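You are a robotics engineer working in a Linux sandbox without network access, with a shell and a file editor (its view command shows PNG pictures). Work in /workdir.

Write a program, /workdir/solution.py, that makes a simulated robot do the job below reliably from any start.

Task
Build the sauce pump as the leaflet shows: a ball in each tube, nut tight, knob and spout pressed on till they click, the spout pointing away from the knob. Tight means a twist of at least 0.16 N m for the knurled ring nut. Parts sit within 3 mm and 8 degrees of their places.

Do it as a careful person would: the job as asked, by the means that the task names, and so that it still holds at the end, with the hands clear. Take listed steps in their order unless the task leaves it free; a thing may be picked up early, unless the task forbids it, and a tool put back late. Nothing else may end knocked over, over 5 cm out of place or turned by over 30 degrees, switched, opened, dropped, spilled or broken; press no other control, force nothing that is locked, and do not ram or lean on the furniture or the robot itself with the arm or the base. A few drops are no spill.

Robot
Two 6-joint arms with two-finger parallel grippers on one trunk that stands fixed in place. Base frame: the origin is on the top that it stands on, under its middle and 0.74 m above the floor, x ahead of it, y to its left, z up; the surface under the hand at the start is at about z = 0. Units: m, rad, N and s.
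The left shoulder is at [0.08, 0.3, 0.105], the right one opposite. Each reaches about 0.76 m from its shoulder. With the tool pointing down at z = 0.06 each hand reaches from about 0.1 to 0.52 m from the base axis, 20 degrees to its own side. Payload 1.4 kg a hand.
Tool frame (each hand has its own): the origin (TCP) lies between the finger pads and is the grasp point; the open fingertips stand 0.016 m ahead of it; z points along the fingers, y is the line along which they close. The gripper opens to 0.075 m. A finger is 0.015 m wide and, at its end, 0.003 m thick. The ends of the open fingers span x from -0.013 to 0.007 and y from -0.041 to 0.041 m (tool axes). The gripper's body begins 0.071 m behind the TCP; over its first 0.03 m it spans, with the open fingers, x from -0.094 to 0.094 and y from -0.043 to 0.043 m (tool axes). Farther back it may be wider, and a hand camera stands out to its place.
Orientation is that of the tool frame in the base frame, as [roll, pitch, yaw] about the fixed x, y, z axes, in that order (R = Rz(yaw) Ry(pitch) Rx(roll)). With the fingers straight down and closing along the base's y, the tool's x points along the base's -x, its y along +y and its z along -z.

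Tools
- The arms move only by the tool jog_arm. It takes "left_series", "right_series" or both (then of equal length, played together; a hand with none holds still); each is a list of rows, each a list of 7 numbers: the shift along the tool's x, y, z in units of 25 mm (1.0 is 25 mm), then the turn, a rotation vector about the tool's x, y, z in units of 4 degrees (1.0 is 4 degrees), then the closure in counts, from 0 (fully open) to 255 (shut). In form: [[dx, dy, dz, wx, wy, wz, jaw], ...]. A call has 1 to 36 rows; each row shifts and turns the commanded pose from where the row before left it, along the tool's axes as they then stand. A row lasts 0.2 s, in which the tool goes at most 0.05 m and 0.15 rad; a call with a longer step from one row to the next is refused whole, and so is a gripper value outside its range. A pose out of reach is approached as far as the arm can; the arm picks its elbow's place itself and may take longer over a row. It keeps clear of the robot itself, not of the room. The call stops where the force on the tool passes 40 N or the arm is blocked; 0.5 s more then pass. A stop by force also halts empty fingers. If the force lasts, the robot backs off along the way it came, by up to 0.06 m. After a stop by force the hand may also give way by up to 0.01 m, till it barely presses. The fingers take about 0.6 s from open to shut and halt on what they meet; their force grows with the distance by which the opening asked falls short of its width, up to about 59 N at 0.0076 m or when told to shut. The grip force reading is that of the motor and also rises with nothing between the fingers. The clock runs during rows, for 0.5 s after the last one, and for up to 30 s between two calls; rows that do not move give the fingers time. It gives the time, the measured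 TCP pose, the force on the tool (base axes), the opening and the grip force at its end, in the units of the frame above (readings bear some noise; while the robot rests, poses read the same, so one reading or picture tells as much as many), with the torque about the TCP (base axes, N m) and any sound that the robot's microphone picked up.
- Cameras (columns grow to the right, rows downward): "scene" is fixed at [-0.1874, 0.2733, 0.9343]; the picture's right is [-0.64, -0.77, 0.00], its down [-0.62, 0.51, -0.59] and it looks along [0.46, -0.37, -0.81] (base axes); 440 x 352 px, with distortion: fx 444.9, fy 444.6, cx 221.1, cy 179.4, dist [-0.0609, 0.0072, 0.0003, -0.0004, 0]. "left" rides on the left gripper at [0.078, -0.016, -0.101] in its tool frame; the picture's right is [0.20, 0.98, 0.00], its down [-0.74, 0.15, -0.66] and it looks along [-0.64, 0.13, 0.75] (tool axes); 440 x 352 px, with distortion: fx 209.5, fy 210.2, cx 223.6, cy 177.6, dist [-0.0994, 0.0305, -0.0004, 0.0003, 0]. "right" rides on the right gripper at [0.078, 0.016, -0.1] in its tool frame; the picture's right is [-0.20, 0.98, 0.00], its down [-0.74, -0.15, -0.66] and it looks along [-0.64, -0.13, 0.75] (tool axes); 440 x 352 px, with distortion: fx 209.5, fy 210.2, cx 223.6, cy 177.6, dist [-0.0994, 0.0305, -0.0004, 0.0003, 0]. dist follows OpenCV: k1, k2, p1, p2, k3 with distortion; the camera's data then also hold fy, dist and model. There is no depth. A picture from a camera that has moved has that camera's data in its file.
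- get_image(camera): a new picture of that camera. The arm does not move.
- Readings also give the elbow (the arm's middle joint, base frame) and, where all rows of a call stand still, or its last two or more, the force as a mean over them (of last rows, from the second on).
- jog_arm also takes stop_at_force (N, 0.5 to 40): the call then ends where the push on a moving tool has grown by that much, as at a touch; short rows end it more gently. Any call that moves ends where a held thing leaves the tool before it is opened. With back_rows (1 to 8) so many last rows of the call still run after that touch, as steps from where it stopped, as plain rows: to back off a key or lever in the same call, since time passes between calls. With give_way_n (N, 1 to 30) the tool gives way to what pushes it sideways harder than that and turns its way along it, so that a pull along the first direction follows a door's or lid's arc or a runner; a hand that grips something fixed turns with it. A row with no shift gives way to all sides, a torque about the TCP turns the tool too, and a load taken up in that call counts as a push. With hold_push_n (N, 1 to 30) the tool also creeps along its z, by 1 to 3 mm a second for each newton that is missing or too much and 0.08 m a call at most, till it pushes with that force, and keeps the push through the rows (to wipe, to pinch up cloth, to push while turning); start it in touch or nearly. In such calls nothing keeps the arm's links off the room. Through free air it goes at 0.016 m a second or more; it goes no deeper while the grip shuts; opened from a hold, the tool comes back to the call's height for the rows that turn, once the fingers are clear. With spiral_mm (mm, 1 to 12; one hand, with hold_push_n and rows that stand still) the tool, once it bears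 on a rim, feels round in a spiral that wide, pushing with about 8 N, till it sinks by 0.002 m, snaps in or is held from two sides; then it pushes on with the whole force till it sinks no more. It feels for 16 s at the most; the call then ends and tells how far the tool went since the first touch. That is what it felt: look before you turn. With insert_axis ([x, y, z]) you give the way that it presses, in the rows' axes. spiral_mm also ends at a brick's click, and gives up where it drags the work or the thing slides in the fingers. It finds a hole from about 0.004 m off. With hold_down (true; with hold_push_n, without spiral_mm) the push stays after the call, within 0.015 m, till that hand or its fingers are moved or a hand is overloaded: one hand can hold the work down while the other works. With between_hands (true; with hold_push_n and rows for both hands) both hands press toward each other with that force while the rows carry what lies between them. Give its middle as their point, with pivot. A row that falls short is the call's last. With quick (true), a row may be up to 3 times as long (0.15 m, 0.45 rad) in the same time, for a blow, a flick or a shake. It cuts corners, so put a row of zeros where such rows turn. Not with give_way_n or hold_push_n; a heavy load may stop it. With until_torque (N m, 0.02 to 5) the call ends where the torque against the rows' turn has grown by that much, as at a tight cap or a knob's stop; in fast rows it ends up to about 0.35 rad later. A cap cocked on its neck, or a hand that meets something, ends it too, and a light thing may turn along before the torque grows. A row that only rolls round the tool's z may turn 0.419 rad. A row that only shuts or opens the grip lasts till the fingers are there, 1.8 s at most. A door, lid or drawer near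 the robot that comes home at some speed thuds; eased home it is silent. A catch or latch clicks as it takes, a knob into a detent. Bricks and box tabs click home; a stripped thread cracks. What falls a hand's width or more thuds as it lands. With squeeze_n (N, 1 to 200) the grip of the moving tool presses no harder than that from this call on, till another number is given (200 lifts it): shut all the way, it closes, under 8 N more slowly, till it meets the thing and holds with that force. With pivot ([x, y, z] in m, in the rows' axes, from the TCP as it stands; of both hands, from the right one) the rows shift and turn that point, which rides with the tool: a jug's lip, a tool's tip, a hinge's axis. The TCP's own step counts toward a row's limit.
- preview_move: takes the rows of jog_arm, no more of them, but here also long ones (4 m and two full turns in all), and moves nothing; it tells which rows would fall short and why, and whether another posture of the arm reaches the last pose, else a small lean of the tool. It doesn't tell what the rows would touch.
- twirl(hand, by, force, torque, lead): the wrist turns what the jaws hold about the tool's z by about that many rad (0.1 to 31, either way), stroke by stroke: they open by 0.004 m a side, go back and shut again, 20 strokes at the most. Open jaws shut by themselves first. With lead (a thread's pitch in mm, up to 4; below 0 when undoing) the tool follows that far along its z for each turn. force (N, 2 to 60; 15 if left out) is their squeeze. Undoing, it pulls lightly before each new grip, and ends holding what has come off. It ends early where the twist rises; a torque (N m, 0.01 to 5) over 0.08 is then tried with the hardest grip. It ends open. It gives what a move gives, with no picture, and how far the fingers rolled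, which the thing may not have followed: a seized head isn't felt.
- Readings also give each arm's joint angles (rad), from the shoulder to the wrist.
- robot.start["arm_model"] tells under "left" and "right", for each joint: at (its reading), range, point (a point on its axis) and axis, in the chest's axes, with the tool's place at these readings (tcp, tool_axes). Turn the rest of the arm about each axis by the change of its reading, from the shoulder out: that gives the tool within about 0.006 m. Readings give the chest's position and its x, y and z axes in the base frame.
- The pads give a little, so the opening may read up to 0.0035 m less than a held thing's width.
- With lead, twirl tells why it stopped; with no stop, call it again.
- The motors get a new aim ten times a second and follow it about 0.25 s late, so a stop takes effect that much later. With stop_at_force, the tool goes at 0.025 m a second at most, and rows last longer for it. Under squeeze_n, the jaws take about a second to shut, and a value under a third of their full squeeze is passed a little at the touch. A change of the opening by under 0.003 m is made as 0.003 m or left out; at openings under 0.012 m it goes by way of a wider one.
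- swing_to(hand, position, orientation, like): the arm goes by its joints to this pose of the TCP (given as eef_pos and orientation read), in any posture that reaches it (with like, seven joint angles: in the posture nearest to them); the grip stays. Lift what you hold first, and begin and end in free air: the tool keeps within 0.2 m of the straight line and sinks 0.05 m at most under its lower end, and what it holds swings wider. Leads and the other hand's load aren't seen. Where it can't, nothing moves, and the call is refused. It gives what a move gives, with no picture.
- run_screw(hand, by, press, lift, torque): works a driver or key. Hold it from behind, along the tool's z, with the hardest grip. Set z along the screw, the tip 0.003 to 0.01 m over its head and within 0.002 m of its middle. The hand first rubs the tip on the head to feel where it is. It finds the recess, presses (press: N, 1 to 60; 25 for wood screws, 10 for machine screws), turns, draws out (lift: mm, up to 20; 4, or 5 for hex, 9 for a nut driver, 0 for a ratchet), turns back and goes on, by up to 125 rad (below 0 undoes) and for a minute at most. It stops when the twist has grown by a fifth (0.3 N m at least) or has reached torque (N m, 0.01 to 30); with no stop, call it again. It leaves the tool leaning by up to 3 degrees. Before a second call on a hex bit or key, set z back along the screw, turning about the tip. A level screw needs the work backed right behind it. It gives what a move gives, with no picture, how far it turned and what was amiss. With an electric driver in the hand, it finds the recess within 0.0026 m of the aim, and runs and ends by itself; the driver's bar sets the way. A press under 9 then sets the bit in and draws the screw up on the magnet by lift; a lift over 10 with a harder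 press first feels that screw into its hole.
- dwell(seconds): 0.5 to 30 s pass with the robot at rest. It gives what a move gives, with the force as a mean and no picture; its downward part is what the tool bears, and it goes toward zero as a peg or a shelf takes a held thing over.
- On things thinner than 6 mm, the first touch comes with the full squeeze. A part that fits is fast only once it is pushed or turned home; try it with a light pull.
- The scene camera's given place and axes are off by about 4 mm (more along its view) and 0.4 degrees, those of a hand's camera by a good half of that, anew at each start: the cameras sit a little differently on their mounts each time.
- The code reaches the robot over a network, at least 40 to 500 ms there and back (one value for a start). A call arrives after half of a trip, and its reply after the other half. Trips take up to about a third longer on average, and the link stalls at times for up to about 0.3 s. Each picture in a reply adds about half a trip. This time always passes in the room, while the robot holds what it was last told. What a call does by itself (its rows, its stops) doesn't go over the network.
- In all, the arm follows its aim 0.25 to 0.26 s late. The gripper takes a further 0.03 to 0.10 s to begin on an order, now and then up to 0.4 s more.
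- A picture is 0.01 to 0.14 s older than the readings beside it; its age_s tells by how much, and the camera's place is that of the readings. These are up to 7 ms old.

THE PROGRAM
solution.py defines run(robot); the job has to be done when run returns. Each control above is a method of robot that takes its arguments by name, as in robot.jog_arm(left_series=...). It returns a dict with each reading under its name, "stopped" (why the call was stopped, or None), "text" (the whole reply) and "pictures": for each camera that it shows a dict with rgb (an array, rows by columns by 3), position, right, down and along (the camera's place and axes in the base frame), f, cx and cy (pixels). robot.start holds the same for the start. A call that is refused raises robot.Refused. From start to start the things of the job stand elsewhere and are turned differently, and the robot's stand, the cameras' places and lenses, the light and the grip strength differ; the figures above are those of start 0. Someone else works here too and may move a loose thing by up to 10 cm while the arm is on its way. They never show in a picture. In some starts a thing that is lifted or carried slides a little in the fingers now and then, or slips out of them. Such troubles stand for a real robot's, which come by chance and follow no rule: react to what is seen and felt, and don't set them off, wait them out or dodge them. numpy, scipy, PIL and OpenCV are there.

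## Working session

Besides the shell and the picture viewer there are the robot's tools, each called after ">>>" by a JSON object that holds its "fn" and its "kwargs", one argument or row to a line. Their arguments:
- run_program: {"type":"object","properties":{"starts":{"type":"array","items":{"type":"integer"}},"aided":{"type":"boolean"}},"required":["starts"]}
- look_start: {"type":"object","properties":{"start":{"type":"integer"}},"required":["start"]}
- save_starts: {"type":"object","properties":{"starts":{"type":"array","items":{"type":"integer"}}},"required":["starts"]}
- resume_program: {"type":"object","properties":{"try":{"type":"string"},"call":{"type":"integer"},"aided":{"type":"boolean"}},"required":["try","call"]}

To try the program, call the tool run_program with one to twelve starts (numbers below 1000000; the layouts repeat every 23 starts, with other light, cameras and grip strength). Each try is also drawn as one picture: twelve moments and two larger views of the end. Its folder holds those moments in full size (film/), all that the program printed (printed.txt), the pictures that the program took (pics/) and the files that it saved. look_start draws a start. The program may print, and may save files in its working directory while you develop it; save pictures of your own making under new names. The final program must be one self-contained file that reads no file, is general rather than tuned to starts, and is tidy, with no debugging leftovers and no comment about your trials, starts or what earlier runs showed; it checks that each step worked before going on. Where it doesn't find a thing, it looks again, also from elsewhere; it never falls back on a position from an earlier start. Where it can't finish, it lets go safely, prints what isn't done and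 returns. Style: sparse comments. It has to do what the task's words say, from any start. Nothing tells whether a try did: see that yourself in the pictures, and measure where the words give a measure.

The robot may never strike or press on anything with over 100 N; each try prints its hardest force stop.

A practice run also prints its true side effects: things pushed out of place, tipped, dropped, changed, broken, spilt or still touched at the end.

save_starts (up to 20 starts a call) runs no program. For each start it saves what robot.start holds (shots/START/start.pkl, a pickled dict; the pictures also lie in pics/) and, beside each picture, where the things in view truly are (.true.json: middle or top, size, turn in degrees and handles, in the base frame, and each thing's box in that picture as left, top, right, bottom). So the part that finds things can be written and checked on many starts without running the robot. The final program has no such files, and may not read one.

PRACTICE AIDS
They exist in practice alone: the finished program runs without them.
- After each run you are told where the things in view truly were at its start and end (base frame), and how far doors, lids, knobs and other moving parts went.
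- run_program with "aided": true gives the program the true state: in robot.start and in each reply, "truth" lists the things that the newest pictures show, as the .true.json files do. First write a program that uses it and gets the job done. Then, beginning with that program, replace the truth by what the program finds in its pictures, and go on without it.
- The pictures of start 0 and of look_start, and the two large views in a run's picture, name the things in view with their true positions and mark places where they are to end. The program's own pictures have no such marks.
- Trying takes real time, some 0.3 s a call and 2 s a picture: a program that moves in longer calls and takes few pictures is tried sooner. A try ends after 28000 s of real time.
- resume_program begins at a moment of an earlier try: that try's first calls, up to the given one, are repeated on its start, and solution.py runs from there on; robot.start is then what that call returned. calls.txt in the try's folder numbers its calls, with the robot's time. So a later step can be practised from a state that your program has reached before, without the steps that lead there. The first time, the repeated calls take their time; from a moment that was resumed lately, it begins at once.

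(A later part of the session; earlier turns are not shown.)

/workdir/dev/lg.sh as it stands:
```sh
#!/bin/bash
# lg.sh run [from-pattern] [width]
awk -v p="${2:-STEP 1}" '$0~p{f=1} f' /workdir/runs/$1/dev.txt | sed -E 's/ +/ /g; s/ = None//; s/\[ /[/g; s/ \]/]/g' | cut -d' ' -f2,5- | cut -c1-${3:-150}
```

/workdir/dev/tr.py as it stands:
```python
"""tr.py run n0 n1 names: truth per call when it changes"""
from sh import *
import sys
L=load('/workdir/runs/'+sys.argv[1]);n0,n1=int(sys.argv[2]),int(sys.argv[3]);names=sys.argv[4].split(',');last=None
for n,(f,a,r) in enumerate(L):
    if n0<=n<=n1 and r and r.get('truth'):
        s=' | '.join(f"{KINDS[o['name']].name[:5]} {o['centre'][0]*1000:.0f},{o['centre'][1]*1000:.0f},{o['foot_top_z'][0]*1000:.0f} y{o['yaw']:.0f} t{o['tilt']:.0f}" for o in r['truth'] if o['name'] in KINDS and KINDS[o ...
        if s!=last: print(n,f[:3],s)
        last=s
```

View /workdir/v/a.png

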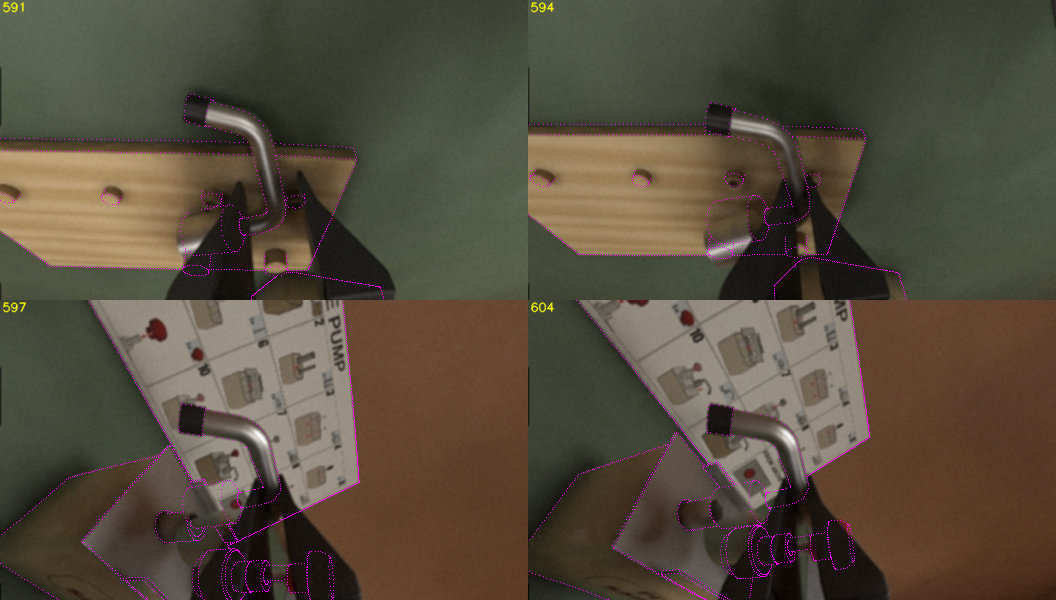

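```bash
cd /workdir && cat src/50_view.py src/60_belief.py
```

```text
# ---------------------------------------------------------------- pictures

ROWS = 250  # the gripper fills the rest of the picture
TAN = np.array([0.23, -0.09])  # how much redder and bluer than the table the board and the crock are


def pick(image, uv):
    flat = np.asarray(uv, np.float32).reshape(-1, 2)
    padded = np.resize(flat, (-(-len(flat) // 500) * 500, 2)).reshape(-1, 500, 2)
    values = cv2.remap(image, padded, None, cv2.INTER_LINEAR)
    return values.reshape(padded.size // 2, -1)[:len(flat)].reshape(*uv.shape[:-1], -1)


def doubled(n):
    """A direction without its sign."""
    return np.stack([n[..., 0] ** 2 - n[..., 1] ** 2, 2 * n[..., 0] * n[..., 1]], -1)


def chroma(rgb):
    tone = np.log(rgb.astype(np.float32) + 8)
    return tone - tone[..., 1:2] * np.float32([1, 0, 1])


def oddness(tone, light, sample):
    """In standard deviations, how far each pixel's colour is from those of the sample, under the light round it."""
    X = np.dstack([tone, light])[sample][::1 + sample.sum() // 4000]
    if len(X) < 60:
        return np.full(sample.shape, np.inf, np.float32)
    middle, S = np.median(X, 0), np.diag([0.06, 0.4, 0.06, 0.4]) ** 2
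    for _ in range(3):
        usual = X[((X - middle) @ np.linalg.inv(S) * (X - middle)).sum(1) < 9]
        middle, S = usual.mean(0), np.cov(usual.T) * 1.2 + np.diag([0.008, 0.07, 0.008, 0.02]) ** 2
    shade, slope = np.minimum(light - middle[3], 0.3), S[3, :3] / S[3, 3]
    S, slope[1] = S[:3, :3] - np.outer(slope, S[3, :3]), 1
    off = np.float32(tone - middle[:3] - shade[..., None] * slope)
    return np.sqrt(np.einsum("ijk,ijk->ij", off @ np.float32(np.linalg.inv(S)), off) / (1 + 3 * shade ** 2))


class View:
    """A picture of a hand camera. T is the camera's pose: x right, y down, z ahead."""

    def __init__(self, picture, arm, others):
        self.rgb = np.array(picture["rgb"][:ROWS], np.uint8)
        self.f = np.array([picture["f"], picture.get("fy", picture["f"])])
        self.c = np.array([picture["cx"], picture["cy"]])
        self.k = np.asarray(picture.get("dist", np.zeros(5)), float)
        self.arm, self.q, self.way, self.others = arm, arm.q, arm.way, others
        self.T = arm.tool() @ arm.eye()
        self.fingers = arm.fingers()
        self.matte = np.zeros(self.rgb.shape[:2], np.uint8)
        self.mask_fingers()

    def part_from_ground(self, table, board):
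        """Sets the matte: how surely each pixel shows neither the table nor the board."""
        tone = chroma(cv2.GaussianBlur(self.rgb, (0, 0), 0.8))
        light, hue = np.log(cv2.medianBlur(self.rgb[..., 1].copy(), 45) + np.float32(8)), (tone - table)[..., ::2]
        whole, slab, top = masks = np.zeros((3, *self.free.shape), np.uint8)
        height = BOARD.points[:, 2]
        for mask, part in zip(masks, (height < 1, height < 0.0101, abs(height - 0.01) < 1e-4)):
            self.cover(mask, put(inv(self.T) @ board, BOARD.points[part]), 1)
        whole, slab = (cv2.dilate(mask, np.ones((5, 5))) > 0 for mask in (whole, slab))
        top = cv2.erode(top, np.ones((5, 5))) > 0
        odd = np.where(top, np.inf, oddness(tone, light, self.free & ~whole & (size(hue) < 0.1)))
        if whole.any():
            wood = oddness(tone, light, self.free & top & (size(hue - TAN) < 0.15))
            mixed = size(hue - np.clip(hue @ TAN / (TAN @ TAN), 0, 1.3)[..., None] * TAN) / 0.025
            odd = np.min([odd, np.where(whole, wood, np.inf), np.where(slab & ~top, mixed, np.inf)], 0)
        self.matte = np.uint8(np.clip((odd - 2.5) / 3, 0, 1) * 255)

    def mask_fingers(self, rim=7):
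        taken = np.ones(self.rgb.shape[:2], np.uint8)
        taken[3:-2, 4:-3] = 0
        for shape, T in self.fingers:
            self.cover(taken, put(inv(self.arm.eye()) @ T, shape.P), rim, 1.4)
        self.free = taken == 0

    def cover(self, mask, P, rim, beyond=3.0):
        """Marks the hull of the points P, given in the camera's frame."""
        uv = self.lens(P[P[:, 2] > 0.01])
        uv = uv[(abs(uv - self.c) < beyond * self.c).all(1)]
        if len(uv):
            hull = cv2.convexHull(np.round(uv).astype(np.int32))
            cv2.fillConvexPoly(mask, hull, 1)
            cv2.polylines(mask, [hull], True, 1, rim)

    @functools.lru_cache(8)
    def slopes(self, layer):
        """Gradients and grain of a layer of the picture.

        "fine": as it is; "coarse": without thin lines; "filled": without the gaps between thin lines; or its "matte".
        """
        rgb = cv2.medianBlur(self.rgb, 5) if layer == "coarse" else self.rgb
        tone = np.dstack([self.matte / np.float32(900)] * 3) if layer == "matte" else np.log(rgb.astype(np.float32) + 25)
        if layer == "filled":
            tone = cv2.GaussianBlur(np.dstack([tone.mean(2), 4 * (tone[..., 0] - tone[..., 1])]), (0, 0), 0.8)
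            disc = cv2.getStructuringElement(cv2.MORPH_ELLIPSE, (11, 11))
            tone = np.dstack([cv2.morphologyEx(tone, way, disc) for way in (cv2.MORPH_CLOSE, cv2.MORPH_OPEN)])
        tone = cv2.GaussianBlur(tone, (0, 0), 0.7 if layer in ("fine", "coarse") else 1.2)
        gx, gy = (cv2.Sobel(tone, -1, *d, scale=0.125) for d in ((1, 0), (0, 1)))
        return gx, gy, 3 * float(np.sqrt(np.percentile((gx * gx + gy * gy)[::3, ::3].sum(2), 35))) + 0.009

    def edge_field(self, layer="fine"):
        """Direction and clearness of the edge at each pixel."""
        gx, gy, grain = self.slopes(layer)
        xx, yy, xy = (np.einsum("ijk,ijk->ij", a, b) for a, b in ((gx, gx), (gy, gy), (gx, gy)))
        return np.dstack([xx - yy, 2 * xy]) * (self.free / (xx + yy + grain ** 2))[..., None]

    def lens(self, Q):
        (k1, k2, p1, p2, _), (fx, fy), (cx, cy) = self.k.tolist(), self.f.tolist(), self.c.tolist()
        depth = np.maximum(Q[..., 2], 1e-3)
        x, y = Q[..., 0] / depth, Q[..., 1] / depth
        r2 = np.minimum(x * x + y * y, 4)
        bulge = 1 + (k1 + k2 * r2) * r2 + 2 * (p2 * x + p1 * y)
        return np.stack([(x * bulge + p2 * r2) * fx + cx, (y * bulge + p1 * r2) * fy + cy], -1)

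    def rays(self, uv):
        matrix = np.array([[self.f[0], 0, self.c[0]], [0, self.f[1], self.c[1]], [0, 0, 1]])
        x = cv2.undistortPoints(np.array(uv, float)[:, None], matrix, self.k)[:, 0]
        return np.c_[x, np.ones(len(x))] @ self.T[:3, :3].T

    def project(self, P):
        return self.lens((P - self.T[:3, 3]) @ self.T[:3, :3])

    def sees(self, uv):
        h, w = self.free.shape
        return self.free[np.clip(uv[..., 1] + 0.5, 0, h - 1).astype(int), np.clip(uv[..., 0] + 0.5, 0, w - 1).astype(int)]

    def hidden(self, P, others):
        hidden = np.zeros(len(P), bool)
        for shape, T in others:
            back = inv(T)
            hidden[~hidden] = shape.hides(put(back, self.T[:3, 3]), put(back, P[~hidden]))
        return hidden

    def visible_edges(self, shape, T, others):
        i = shape.edges(put(inv(T), self.T[:3, 3]))
        return i[~self.hidden(put(T, shape.P[i]), others + self.others)]

    def trace(self, shape, T, i):
        """For the edge points i: pixels, normals, lengths in pixels, and how a nudge moves them along the normals."""
        P = put(T, shape.P[i])
        uv = self.project(P)
        slope = (self.project(P[:, None] + np.eye(3) * 1e-5) - uv[:, None]) / 1e-5
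        along = ((shape.tangent[i] @ T[:3, :3].T)[..., None] * slope).sum(1)
        n = unit(along[:, ::-1] * [-1, 1])
        g = (slope * n[:, None]).sum(2)
        return uv, n, np.minimum(size(along) * shape.length[i], 4), np.c_[g, np.cross(P - T[:3, 3], g)]

    def seek(self, uv, n, reach, layer):
        """Along each normal, the offset of the likeliest edge and how clear that is."""
        s = np.arange(-reach - 0.5, reach + 0.6, 0.5)
        spots = (uv[:, None] + s[None, :, None] * n[:, None]).astype(np.float32)
        gx, gy, grain = self.slopes(layer)
        gx, gy = (cv2.remap(g, spots, None, cv2.INTER_CUBIC) for g in (gx, gy))
        across = ((gx * n[:, 0, None, None] + gy * n[:, 1, None, None]) ** 2).sum(2)
        along = (gx * gx + gy * gy).sum(2) - across
        e = np.sqrt(across)
        peak = (e[:, 1:-1] >= e[:, :-2]) & (e[:, 1:-1] > e[:, 2:]) & self.sees(spots[:, 1:-1])
        clear = (np.maximum(across - 3 * along, 0) / (across + grain ** 2))[:, 1:-1] * peak
        i, j = np.arange(len(uv)), (clear * e[:, 1:-1] ** 0.3 * np.exp(-(s[1:-1] / reach) ** 2)).argmax(1)
        a, b, c = e[i, j], e[i, j + 1], e[i, j + 2]
        return s[j + 1] + 0.25 * np.clip((a - c) / np.minimum(a - 2 * b + c, -1e-9), -1, 1), clear[i, j]

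    def blob(self, uv, n, seen):
        """As seek does, for a small round thing that mirrors the table and so has no clear outline."""
        start = centre = (uv.min(0) + uv.max(0)) / 2
        radius = size(uv - centre).mean()
        disc = grid(*[np.linspace(-1.8, 1.8, 19)] * 2)
        for _ in range(4):
            spots = centre + disc * radius
            shown = self.sees(spots)
            matte = pick(self.matte, spots)[:, 0] / 255 * shown
            weight = matte * np.clip(1.4 - size(disc), 0, 0.5)
            centre = centre + radius * weight @ disc / (weight.sum() + 1)
        clear = matte[size(disc) < 0.65].mean() - 0.7 * matte[size(disc) > 1.45].mean()
        clear = 0.7 * max(clear, 0) * shown[size(disc) < 1].mean() ** 3 * min(self.glint(centre, radius) / 0.25, 1)
        if clear < 0.3 and self.glint(start, radius) > 0.3:
            return np.zeros(seen.sum()), 0.2  # something is there, but in a shadow
        return n[seen] @ (centre - start), clear

    def glint(self, centre, radius):
        """How much the brightest small spot within a circle outshines what is round it."""
        patch = cv2.getRectSubPix(self.rgb[..., 1], (33, 33), tuple(np.clip(centre, 0, 2 * self.c).tolist()))
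        spots = cv2.morphologyEx(cv2.GaussianBlur(np.log(patch + np.float32(12)), (0, 0), 0.6), cv2.MORPH_TOPHAT, np.ones((5, 5)))
        return spots.ravel()[size(grid(*[np.arange(-16, 17)] * 2)) < 0.9 * radius + 1].max()

    def evidence(self, shape, T, i, reach):
        """Linear equations for the nudge that fits the edge points i: slopes, offsets, weights, length in view."""
        uv, n, length, J = self.trace(shape, T, i)
        seen = self.sees(uv)
        if not seen.any():
            return J[seen], length[seen], length[seen], 0.0
        if shape.layer == "matte":
            offset, clear = self.blob(uv, n, seen)
        else:
            offset, clear = self.seek(uv[seen], n[seen], reach, shape.layer)
        return J[seen], offset, clear * length[seen], length[seen].sum()


def search(items, edges, S):
    """The nudges, within their covariance S, that lay the items' edge points best on the pictures' edges."""
    picked, metric, total = [], np.zeros_like(S), 1e-9
    for k, ((view, shape, T, _), i) in enumerate(zip(items, edges)):
        uv, n, length, J = view.trace(shape, T, i)
        seen = length * view.sees(uv)
        metric[6 * k:6 * k + 6, 6 * k:6 * k + 6] = J.T @ (J * seen[:, None])
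        total += seen.sum()
        picked.append((shape.P[i], doubled(n), length * (abs(uv - view.c) < view.c + 30).all(1)))
    values, axes = np.linalg.eigh(S)
    root = axes * np.sqrt(np.maximum(values, 0))
    values, axes = np.linalg.eigh(root.T @ metric @ root / total)
    pixels, root = np.sqrt(values[values > 0.3]), root @ axes[:, values > 0.3]
    blur = size(pixels)
    if blur < 1.6:
        return np.zeros((len(items), 6)), blur
    share = 260 / (sum(length.sum() for _, _, length in picked) + 1e-9)
    chosen = [RANDOM.random(len(length)) < length * share for _, _, length in picked]
    coarse = blur > 4 and any(shape.radius > 0.2 for _, shape, _, _ in items)
    sources = [(view, "coarse" if coarse else shape.layer) for view, shape, _, _ in items]
    fields = {source: source[0].edge_field(source[1]) for source in set(sources)}
    z = RANDOM.normal(0, 1.25, (3000 if blur > 8 else 800, len(pixels)))
    for sigma, keep in ((6, 60), (4, 40), (2.5, 25), (1.6, 12), (1.0, 1)):
        if sigma > 0.75 * blur + 0.5:
            continue
        blurred = {source: cv2.GaussianBlur(field, (0, 0), sigma) for source, field in fields.items()}
        x, score = (z @ root.T).reshape(len(z), -1, 6), np.zeros(len(z))
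        for k, ((view, _, T, _), (P, want, length), i) in enumerate(zip(items, picked, chosen)):
            if i.any():
                uv = view.lens(put(inv(view.T) @ nudge(T, x[:, k]), P[i]))
                weight = np.maximum(length[i], 1 / share)[:, None] / total
                score += (pick(blurred[sources[k]], uv) * want[i] * weight).sum((1, 2)) * max(sigma, 1.5)
        best = z[np.argsort(0.006 * (z * z).sum(1) - score)[:keep]]
        step = np.minimum(0.5 * sigma / pixels, 0.4)
        z = np.vstack([best, best[RANDOM.integers(keep, size=500)] + RANDOM.normal(0, step, (500, len(step)))])
    return (root @ z[0]).reshape(-1, 6), blur


def fit(items, S):
    """Fits items (view, shape, pose, what may hide it) whose nudges have the joint covariance S.

    Returns for each its nudge, information matrix and vector, the share of its outline found, that outline's length
    in pixels, and lastly how many pixels the search had to span.
    """
    n = len(items)
    edges = [view.visible_edges(shape, T, others) for view, shape, T, others in items]
    x, blur = search(items, edges, S)
    H, g, traced = np.zeros((n, 6, 6)), np.zeros((n, 6)), np.zeros((n, 6))
    levers = [lever(-T[:3, :3] @ shape.middle) for _, shape, T, _ in items]
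    flaws = np.array([G @ np.diag(np.repeat([0.0003, 0.003], 3) ** 2) @ G.T for G in levers])
    for reach in (3, 2.5, 2, 1.5, 1.5) if blur > 0.8 else (2, 1.5, 1.5):
        rows = []
        for k, (view, shape, T, others) in enumerate(items):
            if size((x[k] - traced[k]) * np.repeat([1, 0.04], 3)) > 0.003:
                edges[k], traced[k] = view.visible_edges(shape, nudge(T, x[k]), others), x[k]
            J, offset, weight, length = view.evidence(shape, nudge(T, x[k]), edges[k], reach)
            rows.append((J, offset + J @ x[k], weight, length))
        for _ in range(4):
            for k, (J, offset, weight, _) in enumerate(rows):
                w = 0.6 * weight / (1 + ((J @ x[k] - offset) * 2.5 / reach) ** 2) ** 2
                H[k], g[k] = J.T @ (J * w[:, None]), J.T @ (w * offset)
            damp = np.linalg.inv(np.eye(6) + H @ flaws)
            H, g = damp @ H, (damp @ g[..., None])[..., 0]
            x = (S @ np.linalg.solve(np.eye(6 * n) + block_diag(*H) @ S, g.ravel())).reshape(n, 6)
    found = np.array([(weight * np.exp(-(J @ y - offset) ** 2)).sum() for y, (J, offset, weight, _) in zip(x, rows)])
    length = np.array([row[3] for row in rows])
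    return x, H, g, found / np.maximum(length, 1), length, blur


# ---------------------------------------------------------------- what is known

def doubt(T, spans, point=None):
    """The covariance of a nudge of T, from spans along and about the axes through a point."""
    G = np.eye(6) if point is None else lever(T[:3, 3] - point)
    return G @ np.diag(np.square(spans)) @ G.T


def resting(across, turn=0.0):
    return [across, across, 0.0002, 0.002, 0.002, turn]


class Belief:
    """A Kalman filter over the errors of both arms and the poses of all things."""

    def __init__(self, robot):
        self.robot, self.things = robot, []
        self.arms = [Arm(robot, "left"), Arm(robot, "right")]
        self.slots = {arm: np.arange(len(DOUBT)) + k * len(DOUBT) for k, arm in enumerate(self.arms)}
        self.P = np.diag(np.tile(DOUBT, 2) ** 2)
        for arm in self.arms:
            self.update(self.arm_slopes(arm)[0][:3], np.eye(3) / 0.005 ** 2, np.zeros(3))
        self.unlearned = self.P.copy()

    def other(self, arm):
        return self.arms[arm is self.arms[0]]

    def add(self, kind, T, spans):
        thing = Thing(kind, T)
        self.slots[thing] = np.arange(6) + len(self.P)
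        self.P = np.pad(self.P, (0, 6))
        self.things.append(thing)
        self.reset(thing, T, spans)
        return thing

    def reset(self, thing, T, spans, point=None):
        i = self.slots[thing]
        thing.T, self.P[i], self.P[:, i] = T, 0, 0
        self.P[np.ix_(i, i)] = doubt(T, spans, point)

    def loosen(self, things, spans, point=None):
        """Allows for the things having moved as one."""
        point = things[0].T[:3, 3] if point is None else point
        i = np.concatenate([self.slots[t] for t in things])
        G = np.vstack([lever(t.T[:3, 3] - point) for t in things])
        self.P[np.ix_(i, i)] += G @ np.diag(np.square(spans)) @ G.T

    def age(self, arm):
        """The errors that go with an arm's posture fade as it moves."""
        for name, far in (("drift", size(arm.travelled) / 0.8), ("slack", arm.travelled / 0.006)):
            i, keep = self.slots[arm][SLOT[name]], np.exp(-far) * np.ones(6)
            arm.errors[SLOT[name]] *= keep
            self.P[i] *= keep[:, None]
            self.P[:, i] *= keep
            self.P[i, i] += (1 - keep ** 2) * DOUBT[SLOT[name]] ** 2
        arm.travelled = np.zeros(6)

    def arm_slopes(self, arm):
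        """How the state nudges an arm's tool and its camera."""
        errors = arm.errors + np.vstack([np.zeros(len(DOUBT)), np.eye(len(DOUBT)) * 1e-5])
        tool = arm.tool(errors)
        slopes = np.zeros((2, 6, len(self.P)))
        for A, T in zip(slopes, (tool, tool @ arm.eye(errors))):
            A[:, self.slots[arm]] = gap(T[0], T[1:]).T / 1e-5
        return slopes

    def slopes(self, thing):
        A = np.zeros((6, len(self.P)))
        if thing.hand is None:
            A[:, self.slots[thing]] = np.eye(6)
            return A
        R = thing.hand.tool()[:3, :3]
        A[:, self.slots[thing]] = np.kron(np.eye(2), R)
        return A + lever(R @ thing.T[:3, 3]) @ self.arm_slopes(thing.hand)[0]

    def update(self, A, H, g):
        cross = self.P @ A.T
        gain = cross @ np.linalg.inv(np.eye(len(A)) + H @ A @ cross)
        self.P -= gain @ H @ cross.T
        self.P = (self.P + self.P.T) / 2
        x = gain @ g
        for arm in self.arms:
            arm.errors += x[self.slots[arm]]
        for thing in self.things:
            thing.T = nudge(thing.T, x[self.slots[thing]])

    def photograph(self, arm):
        reply = self.robot.get_image(camera=arm.name)
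        picture = reply["pictures"][arm.name]
        arm.listen(reply)
        arm.now_at(joints(arm.side, seen_pose(picture) @ inv(arm.mount)))
        for each in self.arms:
            self.age(each)
        return View(picture, arm, self.other(arm).solids())

    def unlearn(self):
        self.P = np.pad(self.unlearned, (0, len(self.P) - len(self.unlearned)))
        for arm in self.arms:
            arm.errors = np.zeros(len(DOUBT))
            if arm.usable:
                self.sight_fingers(arm.first_view)

    def sight_fingers(self, view):
        """Finds from the fingers' outlines how the camera sits on its mount."""
        arm, camera = view.arm, view.T
        pair = Shape([put(shift(y=T[1, 3] * 1000), rings) for rings, (_, T) in zip(FINGER_RINGS, view.fingers)])
        pair.sharp[:] = False
        view.T, view.free, others, view.others = arm.eye(), np.ones_like(view.free), view.others, []
        view.free[ROWS - 16:] = False
        A = np.zeros((6, len(self.P)))
        A[:, self.slots[arm][SLOT["mount"]]] = -lever(-view.T[:3, 3])
        _, H, g, support, _, _ = fit([(view, pair, np.eye(4), [])], A @ self.P @ A.T)
        if support[0] > 0.3:
            self.update(A, H[0], g[0])
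        view.T, view.others = camera, others
        view.mask_fingers()

    def observe(self, view, things, sure=False):
        """Measures things in the arm's present view. Tells which are there and which are plainly not.

        If they are sure to be there, it searches harder and takes the best fit.
        """
        arm, solids = view.arm, {t: (t.kind.shape, t.where()) for t in self.things}
        view.T, view.found = arm.tool() @ arm.eye(), 0.0
        things = [t for t in things if view.sees(view.project(put(t.where(), t.kind.hull))).mean() > 0.1
                  and size(t.where()[:3, 3] - view.T[:3, 3]) < 0.25 + 12 * t.kind.shape.radius]
        if not things:
            return {}
        camera = self.arm_slopes(arm)[1]
        A = np.array([self.slopes(t) - lever(t.where()[:3, 3] - view.T[:3, 3]) @ camera for t in things])
        items = [(view, *solids[t], [solids[other] for other in solids if other is not t]) for t in things]
        fits = [fit(items, np.vstack(A) @ self.P @ np.vstack(A).T) for _ in range(5 if sure else 1)]
        _, H, g, support, length, blur = max(fits, key=lambda each: (each[3] - 0.15) @ each[4])
        good = (support > [t.kind.least for t in things]) & (length > 20)
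        if blur > 5 and not sure and (support * length)[good].sum() < 0.35 * length.sum() + 7 * blur:
            good[:] = False
        if good.any():
            self.update(np.vstack(A[good]), block_diag(*H[good]), g[good].ravel())
            view.T, view.found = arm.tool() @ arm.eye(), (support ** 2 * length)[good].sum()
        verdicts = {}
        for thing, ok, share, shown in zip(things, good, support, length):
            far = size(put(thing.where(), thing.kind.shape.middle) - view.T[:3, 3])
            plain = shown > min(650 * thing.kind.shape.radius / far, 200) and far < 0.28 + 2 * thing.kind.shape.radius
            if ok or (plain and share < 0.5 * thing.kind.least):
                verdicts[thing] = bool(ok)
        return verdicts

    def review(self, views):
        """Measures all things in earlier views. Returns those that showed."""
        shown = set()
        for view in views:
            arm = view.arm
            now = arm.q, arm.way
            arm.now_at(view.q)
            arm.way = view.way
            self.age(arm)
            shown |= {thing for thing, there in self.observe(view, self.things).items() if there}
            arm.now_at(now[0])
            arm.way = now[1]
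        return shown

    def calibrate(self, views):
        """Fits the arms and the standing things anew to the views, in several orders, and keeps the best outcome."""
        outcomes, poses = [], [t.T for t in self.things]
        shown = np.array([sum(v.sees(v.project(put(t.T, t.kind.hull))).mean() for t in self.things) for v in views])
        for attempt in range(4):
            self.unlearn()
            for thing, T in zip(self.things, poses):
                self.reset(thing, T, resting(0.02, 0.07 * (not thing.kind.lathed)))
            order = [views[i] for i in np.argsort(-shown * RANDOM.uniform(1 - 0.3 * attempt, 1, len(views)))]
            self.review(order)
            self.review([view for view in order if not view.found] + order[:4])
            outcomes.append((sum(v.found for v in views), self.P, [a.errors for a in self.arms], [t.T for t in self.things]))
        _, self.P, errors, poses = max(outcomes, key=lambda outcome: outcome[0])
        for arm, each in zip(self.arms, errors):
            arm.errors = each
        for thing, T in zip(self.things, poses):
            thing.T = T
        self.review(views)
```

```bash
cd /workdir && dev/lg.sh 021_start5 "STEP 1" 170 | head -90; dev/py tr.py 021_start5 40 173 body,spring | cut -c1-100
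```

```text
42 ==== STEP 1 body in the crock
44 plan body seat = (right T[-30.9 1.8 117.2]l158y90 . 0.056 seat 0) T[-30.9 1.8 117.2]l158y90
44 > pick right body T[-30.9 1.8 117.2]l158y90 . 0.056
47 look right body = True leaf+84 croc+66 lid+38 plun+39 nut+46 body+39/0.2mm
51 reach T[271.5 -90.7 137.5]l157y-112 0.002 miss [0.9 1.2 -0.9] bias [2. -5. -3. 4. 2. 1.]
52 look right body = True leaf+92 croc+63 lid+38 plun+35 nut+51 body+41/0.5mm
53 reach T[271.4 -90.7 137.5]l157y-112 0.002 miss [-0.2 0.1 -1.4] bias [2. -5. -3. 4. 2. 1.]
54 look right body = True leaf+94 croc+69 lid+38 plun+37 nut+48 body+41/0.1mm
55 reach T[274.6 -82.9 117.1]l157y-112 0.001 miss [-0.2 -0.3 -0.6] bias [2. -5. -3. 4. 2. 1.]
56 look right body = True leaf+97 croc+50 lid+41 plun+31 nut+60 body+41/0.3mm
57 set_jaw 0 200 w 34.6
59 look right body leaf+87 croc+64 lid+59 nut+49 held T[42.8 30.9 109.9]l157y90
59 plan body seat = (right T[-30.7 2.3 118.]l158y90 . 0.000 seat 0) T[-30.7 2.3 118.]l158y90
59 > lower right seat 0
60 TEXT stopped in row 7 (right hand): the held thing left the tool; the commanded pose is now the measured one []
60 !! lower the right arm stopped in row 7 (right hand): the held thing left the tool; the commanded pose is now the measured one
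60 TROUBLE the right arm stopped in row 7 (right hand): the held thing left the tool; the commanded pose is now the measured one
64 look right leaf+95 croc+83 lid+44 plun+48 nut+51
64 > locate body . (. 0.130)
64 best_guess body . body (. 0.130) = (0.000 0.000 None 0.000)
66 look right None boar+57 croc+49 plun+60 nut+50 spri-7
66 best_guess body . body (. 0.130) = (0.335 0.300 T[212.6 -83.5 38.3]l96y128 0.100)
66 > look_over body T[212.6 -83.5 38.3]l96y128
68 look right body leaf+94 croc+38 lid+39 plun+62 spri-6 
68 best_guess body . body (. 0.130) = (0.338 0.352 T[217.1 -86. 21.7]l91y126 0.100)
68 > look_over body T[217.1 -86. 21.7]l91y126
70 look right body leaf+93 croc+55 lid+44 plun+57 coll+44 spri-8 
70 best_guess body . body (. 0.130) = (0.404 0.468 T[219.1 -89.1 19.9]l91y126 0.100)
70 > look_over spring T[184.9 -198.3 0.]l0y-173
72 look right spring = False croc+53 lid+34 body+49 plun+52 coll+57 spri-0/0.1mm
72 look_over spring T[184.9 -198.3 0.]l0y-173 = False
72 > locate spring . (. 0.130)
72 best_guess spring . spring (. 0.130) = (0.000 0.000 None 0.000)
74 look right None leaf+91 boar+59 croc+52 knob+51 lid+48 body+46 plun+50 coll+73 spri-6
74 best_guess spring . spring (. 0.130) = (0.000 0.000 None 0.000)
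76 look right None leaf+83 boar+64 croc+52 knob+47 lid+39 body+60 plun+47 nut+55 coll+71 spou+37
76 best_guess spring . spring (. 0.130) = (0.000 0.000 None 0.000)
78 look right None leaf+96 boar+52 croc+43 body+42 plun+57 spri-0
78 best_guess spring . spring (. 0.130) = (0.000 0.000 None 0.000)
80 look right None leaf+94 boar+61 croc+57 knob+58 lid+34 body+37 plun+34 coll+75
80 best_guess spring . spring (. 0.169) = (0.000 0.000 None 0.000)
82 look right None boar+68 spou+37
82 best_guess spring . spring (. 0.220) = (0.050 0.179 T[78.9 -361.9 9.9]l68y-11 0.100)
84 look right None boar+62 croc+63 knob+55 coll+75 spou+30
84 best_guess spring . spring (. 0.286) = (0.369 0.358 T[160.9 -426.2 13.1]l88y48 0.100)
84 plan body seat = (right T[-30.9 0.3 72.]l98y90 . 0.056 spare 42) T[-30.9 0.3 72.]l98y90
84 > pick right body T[-30.9 0.3 72.]l98y90 . 0.056
86 look right body = True boar+62 nut+53 coll+68 body+54/0.2mm
90 reach T[176.5 -157.3 39.9]l172y-144 0.002 miss [-2.5 -0.3 -3.6] bias [-7. 31. 21. -34. -23. -6.]
91 look right body = True boar+59 nut+49 coll+49 body+36/0.6mm
94 TEXT stopped in row 9 (right hand): the arm was blocked (hand on something outside); the commanded pose is now the measured one []
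94 !! reach the right arm stopped in row 9 (right hand): the arm was blocked (hand on something outside); the commanded pose is now the measured one
94 TROUBLE the right arm stopped in row 9 (right hand): the arm was blocked (hand on something outside); the commanded pose is now the measured one
96 plan body seat = (right T[34.3 0. 72.]l90y90 . 0.042 spare 2) T[34.3 0. 72.]l90y90
96 > pick right body T[34.3 0. 72.]l90y90 . 0.042
98 look right body = True croc+60 nut+65 body+37/0.8mm
101 reach T[140.7 -102.9 40.2]l179y-144 0.002 miss [1.1 -1. -1.2] bias [1. -4. -4. 3. -1. -2.]
102 look right body = True croc+62 body+34/0.6mm
103 reach T[141. -102.8 18.3]l179y-144 0.001 miss [0.5 0.4 -1.] bias [1. -4. -4. 3. -1. -2.]
104 look right body = True body+45/1.2mm
105 set_jaw 0 200 w 21.1
107 look right body = True croc+60 body+44/1.0mm held T[-73.3 -34.6 -0.6]l90y90
107 plan body seat = (right T[34.3 -1.2 73.5]l90y-118 . 0.000 spare 29) T[34.3 -1.2 73.5]l90y-118
107 > lower right spare 29
109 look right body = True body+43/0.2mm held T[-73.4 -34.5 -0.5]l89y90
111 reach T[129.8 -177.6 45.8]l178y-30 0.002 miss [0.2 1. 0.2] bias [2. -7. -5. -1. 1. 1.]
112 look right body = True body+43/0.2mm held T[-73.5 -34.4 -0.4]l90y90
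113 reach T[129.8 -177.6 45.9]l178y-30 0.002 miss [0.5 1.4 1.1] bias [2. -7. -5. -1. 1. 1.]
114 look right body = True body+44/0.1mm held T[-73.5 -34.4 -0.3]l90y90
118 reach T[129.8 -177.6 45.9]l178y-30 0.002 miss [1.8 2.1 -0.1] bias [-2. -14. -3. -1. -2. -2.]
119 look right body = True body+42/0.2mm held T[-73.5 -34.3 -0.1]l90y90
121 reach T[129.8 -177.6 25.]l178y-30 0.002 miss [-0.6 -0.2 0.6] bias [-7. -14. -2. -7. -1. -9.]
122 look right body = True body+39/0.2mm held T[-73.5 -34.2 0.2]l90y90
122 > sink right spare 29 0 0.003
122 height right spare 29 = 0.004
123 height right spare 29 = 0.002
123 sink right spare 29 0 0.003 = True
123 > sink right spare 29 0 0.006
123 height right spare 29 = 0.002
124 height right spare 29 = 0.002
124 sink right spare 29 0 0.006 = True
124 > release right 0.042
125 set_jaw 0.042 w 42.1
127 look right body = True body+46/2.8mm
127 plan body seat = (right T[-30.9 0. 72.]l90y89 . 0.056 spare 58) T[-30.9 0. 72.]l90y89
127 > pick right body T[-30.9 0. 72.]l90y89 . 0.056
129 look right body = True nut+66 body+48/1.5mm
130 reach T[161. -121.6 40.6]l178y-30 0.002 miss [-0.7 -0.2 -0.1] bias [-2. -3. -0. -2. -0. -2.]
131 look right body = True nut+55 body+46/0.5mm
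134 reach T[160.3 -121.5 18.8]l178y-30 0.001 miss [-0.7 -1. -0.4] bias [1. 0. 5. -10. -1. -0.]
40 get body 248,-62,0 y158 t0 | sprin 187,-192,0 y-61 t0
58 jog body 245,-65,26 y158 t1 | sprin 187,-192,0 y-61 t0
60 jog body 170,-119,-3 y126 t91 | sprin 182,-436,-1 y48 t90
61 jog body 170,-119,-3 y126 t91 | sprin 183,-435,0 y48 t90
106 jog body 168,-120,23 y126 t91 | sprin 183,-435,0 y48 t90
107 get body 168,-119,23 y126 t91 | sprin 183,-435,0 y48 t90
108 jog body 139,-142,25 y-120 t91 | sprin 183,-435,0 y48 t90
110 jog body 139,-142,19 y-120 t91 | sprin 183,-435,0 y48 t90
111 jog body 139,-140,22 y-119 t91 | sprin 183,-435,0 y48 t90
113 jog body 139,-140,20 y-119 t91 | sprin 183,-435,0 y48 t90
115 jog body 139,-140,20 y-120 t91 | sprin 183,-435,0 y48 t90
116 jog body 140,-139,26 y-120 t91 | sprin 183,-435,0 y48 t90
117 jog body 139,-138,20 y-120 t91 | sprin 183,-435,0 y48 t90
118 jog body 137,-141,21 y-119 t91 | sprin 183,-435,0 y48 t90
120 jog body 138,-140,0 y-120 t91 | sprin 183,-435,0 y48 t90
121 jog body 140,-139,0 y-119 t91 | sprin 183,-435,0 y48 t90
123 jog body 141,-139,-2 y-120 t91 | sprin 183,-435,0 y48 t90
124 jog body 141,-137,-3 y-119 t91 | sprin 183,-435,0 y48 t90
125 jog body 141,-138,-3 y-119 t91 | sprin 183,-435,0 y48 t90
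137 jog body 141,-138,23 y-119 t91 | sprin 183,-435,0 y48 t90
139 jog body 142,-129,31 y89 t87 | sprin 183,-435,0 y48 t90
140 jog body 140,-137,20 y86 t85 | sprin 183,-435,0 y48 t90
142 jog body 141,-138,21 y86 t91 | sprin 183,-435,0 y48 t90
143 jog body 143,-138,22 y86 t92 | sprin 183,-435,0 y48 t90
145 jog body 143,-139,1 y86 t92 | sprin 183,-435,0 y48 t90
146 jog body 142,-137,0 y86 t91 | sprin 183,-435,0 y48 t90
147 jog body 142,-138,4 y86 t92 | sprin 183,-435,0 y48 t90
148 jog body 142,-135,1 y86 t92 | sprin 183,-435,0 y48 t90
150 jog body 145,-135,-1 y86 t92 | sprin 183,-435,0 y48 t90
151 jog body 145,-135,-2 y85 t92 | sprin 183,-435,0 y48 t90
152 jog body 144,-134,-3 y85 t91 | sprin 183,-435,0 y48 t90
```

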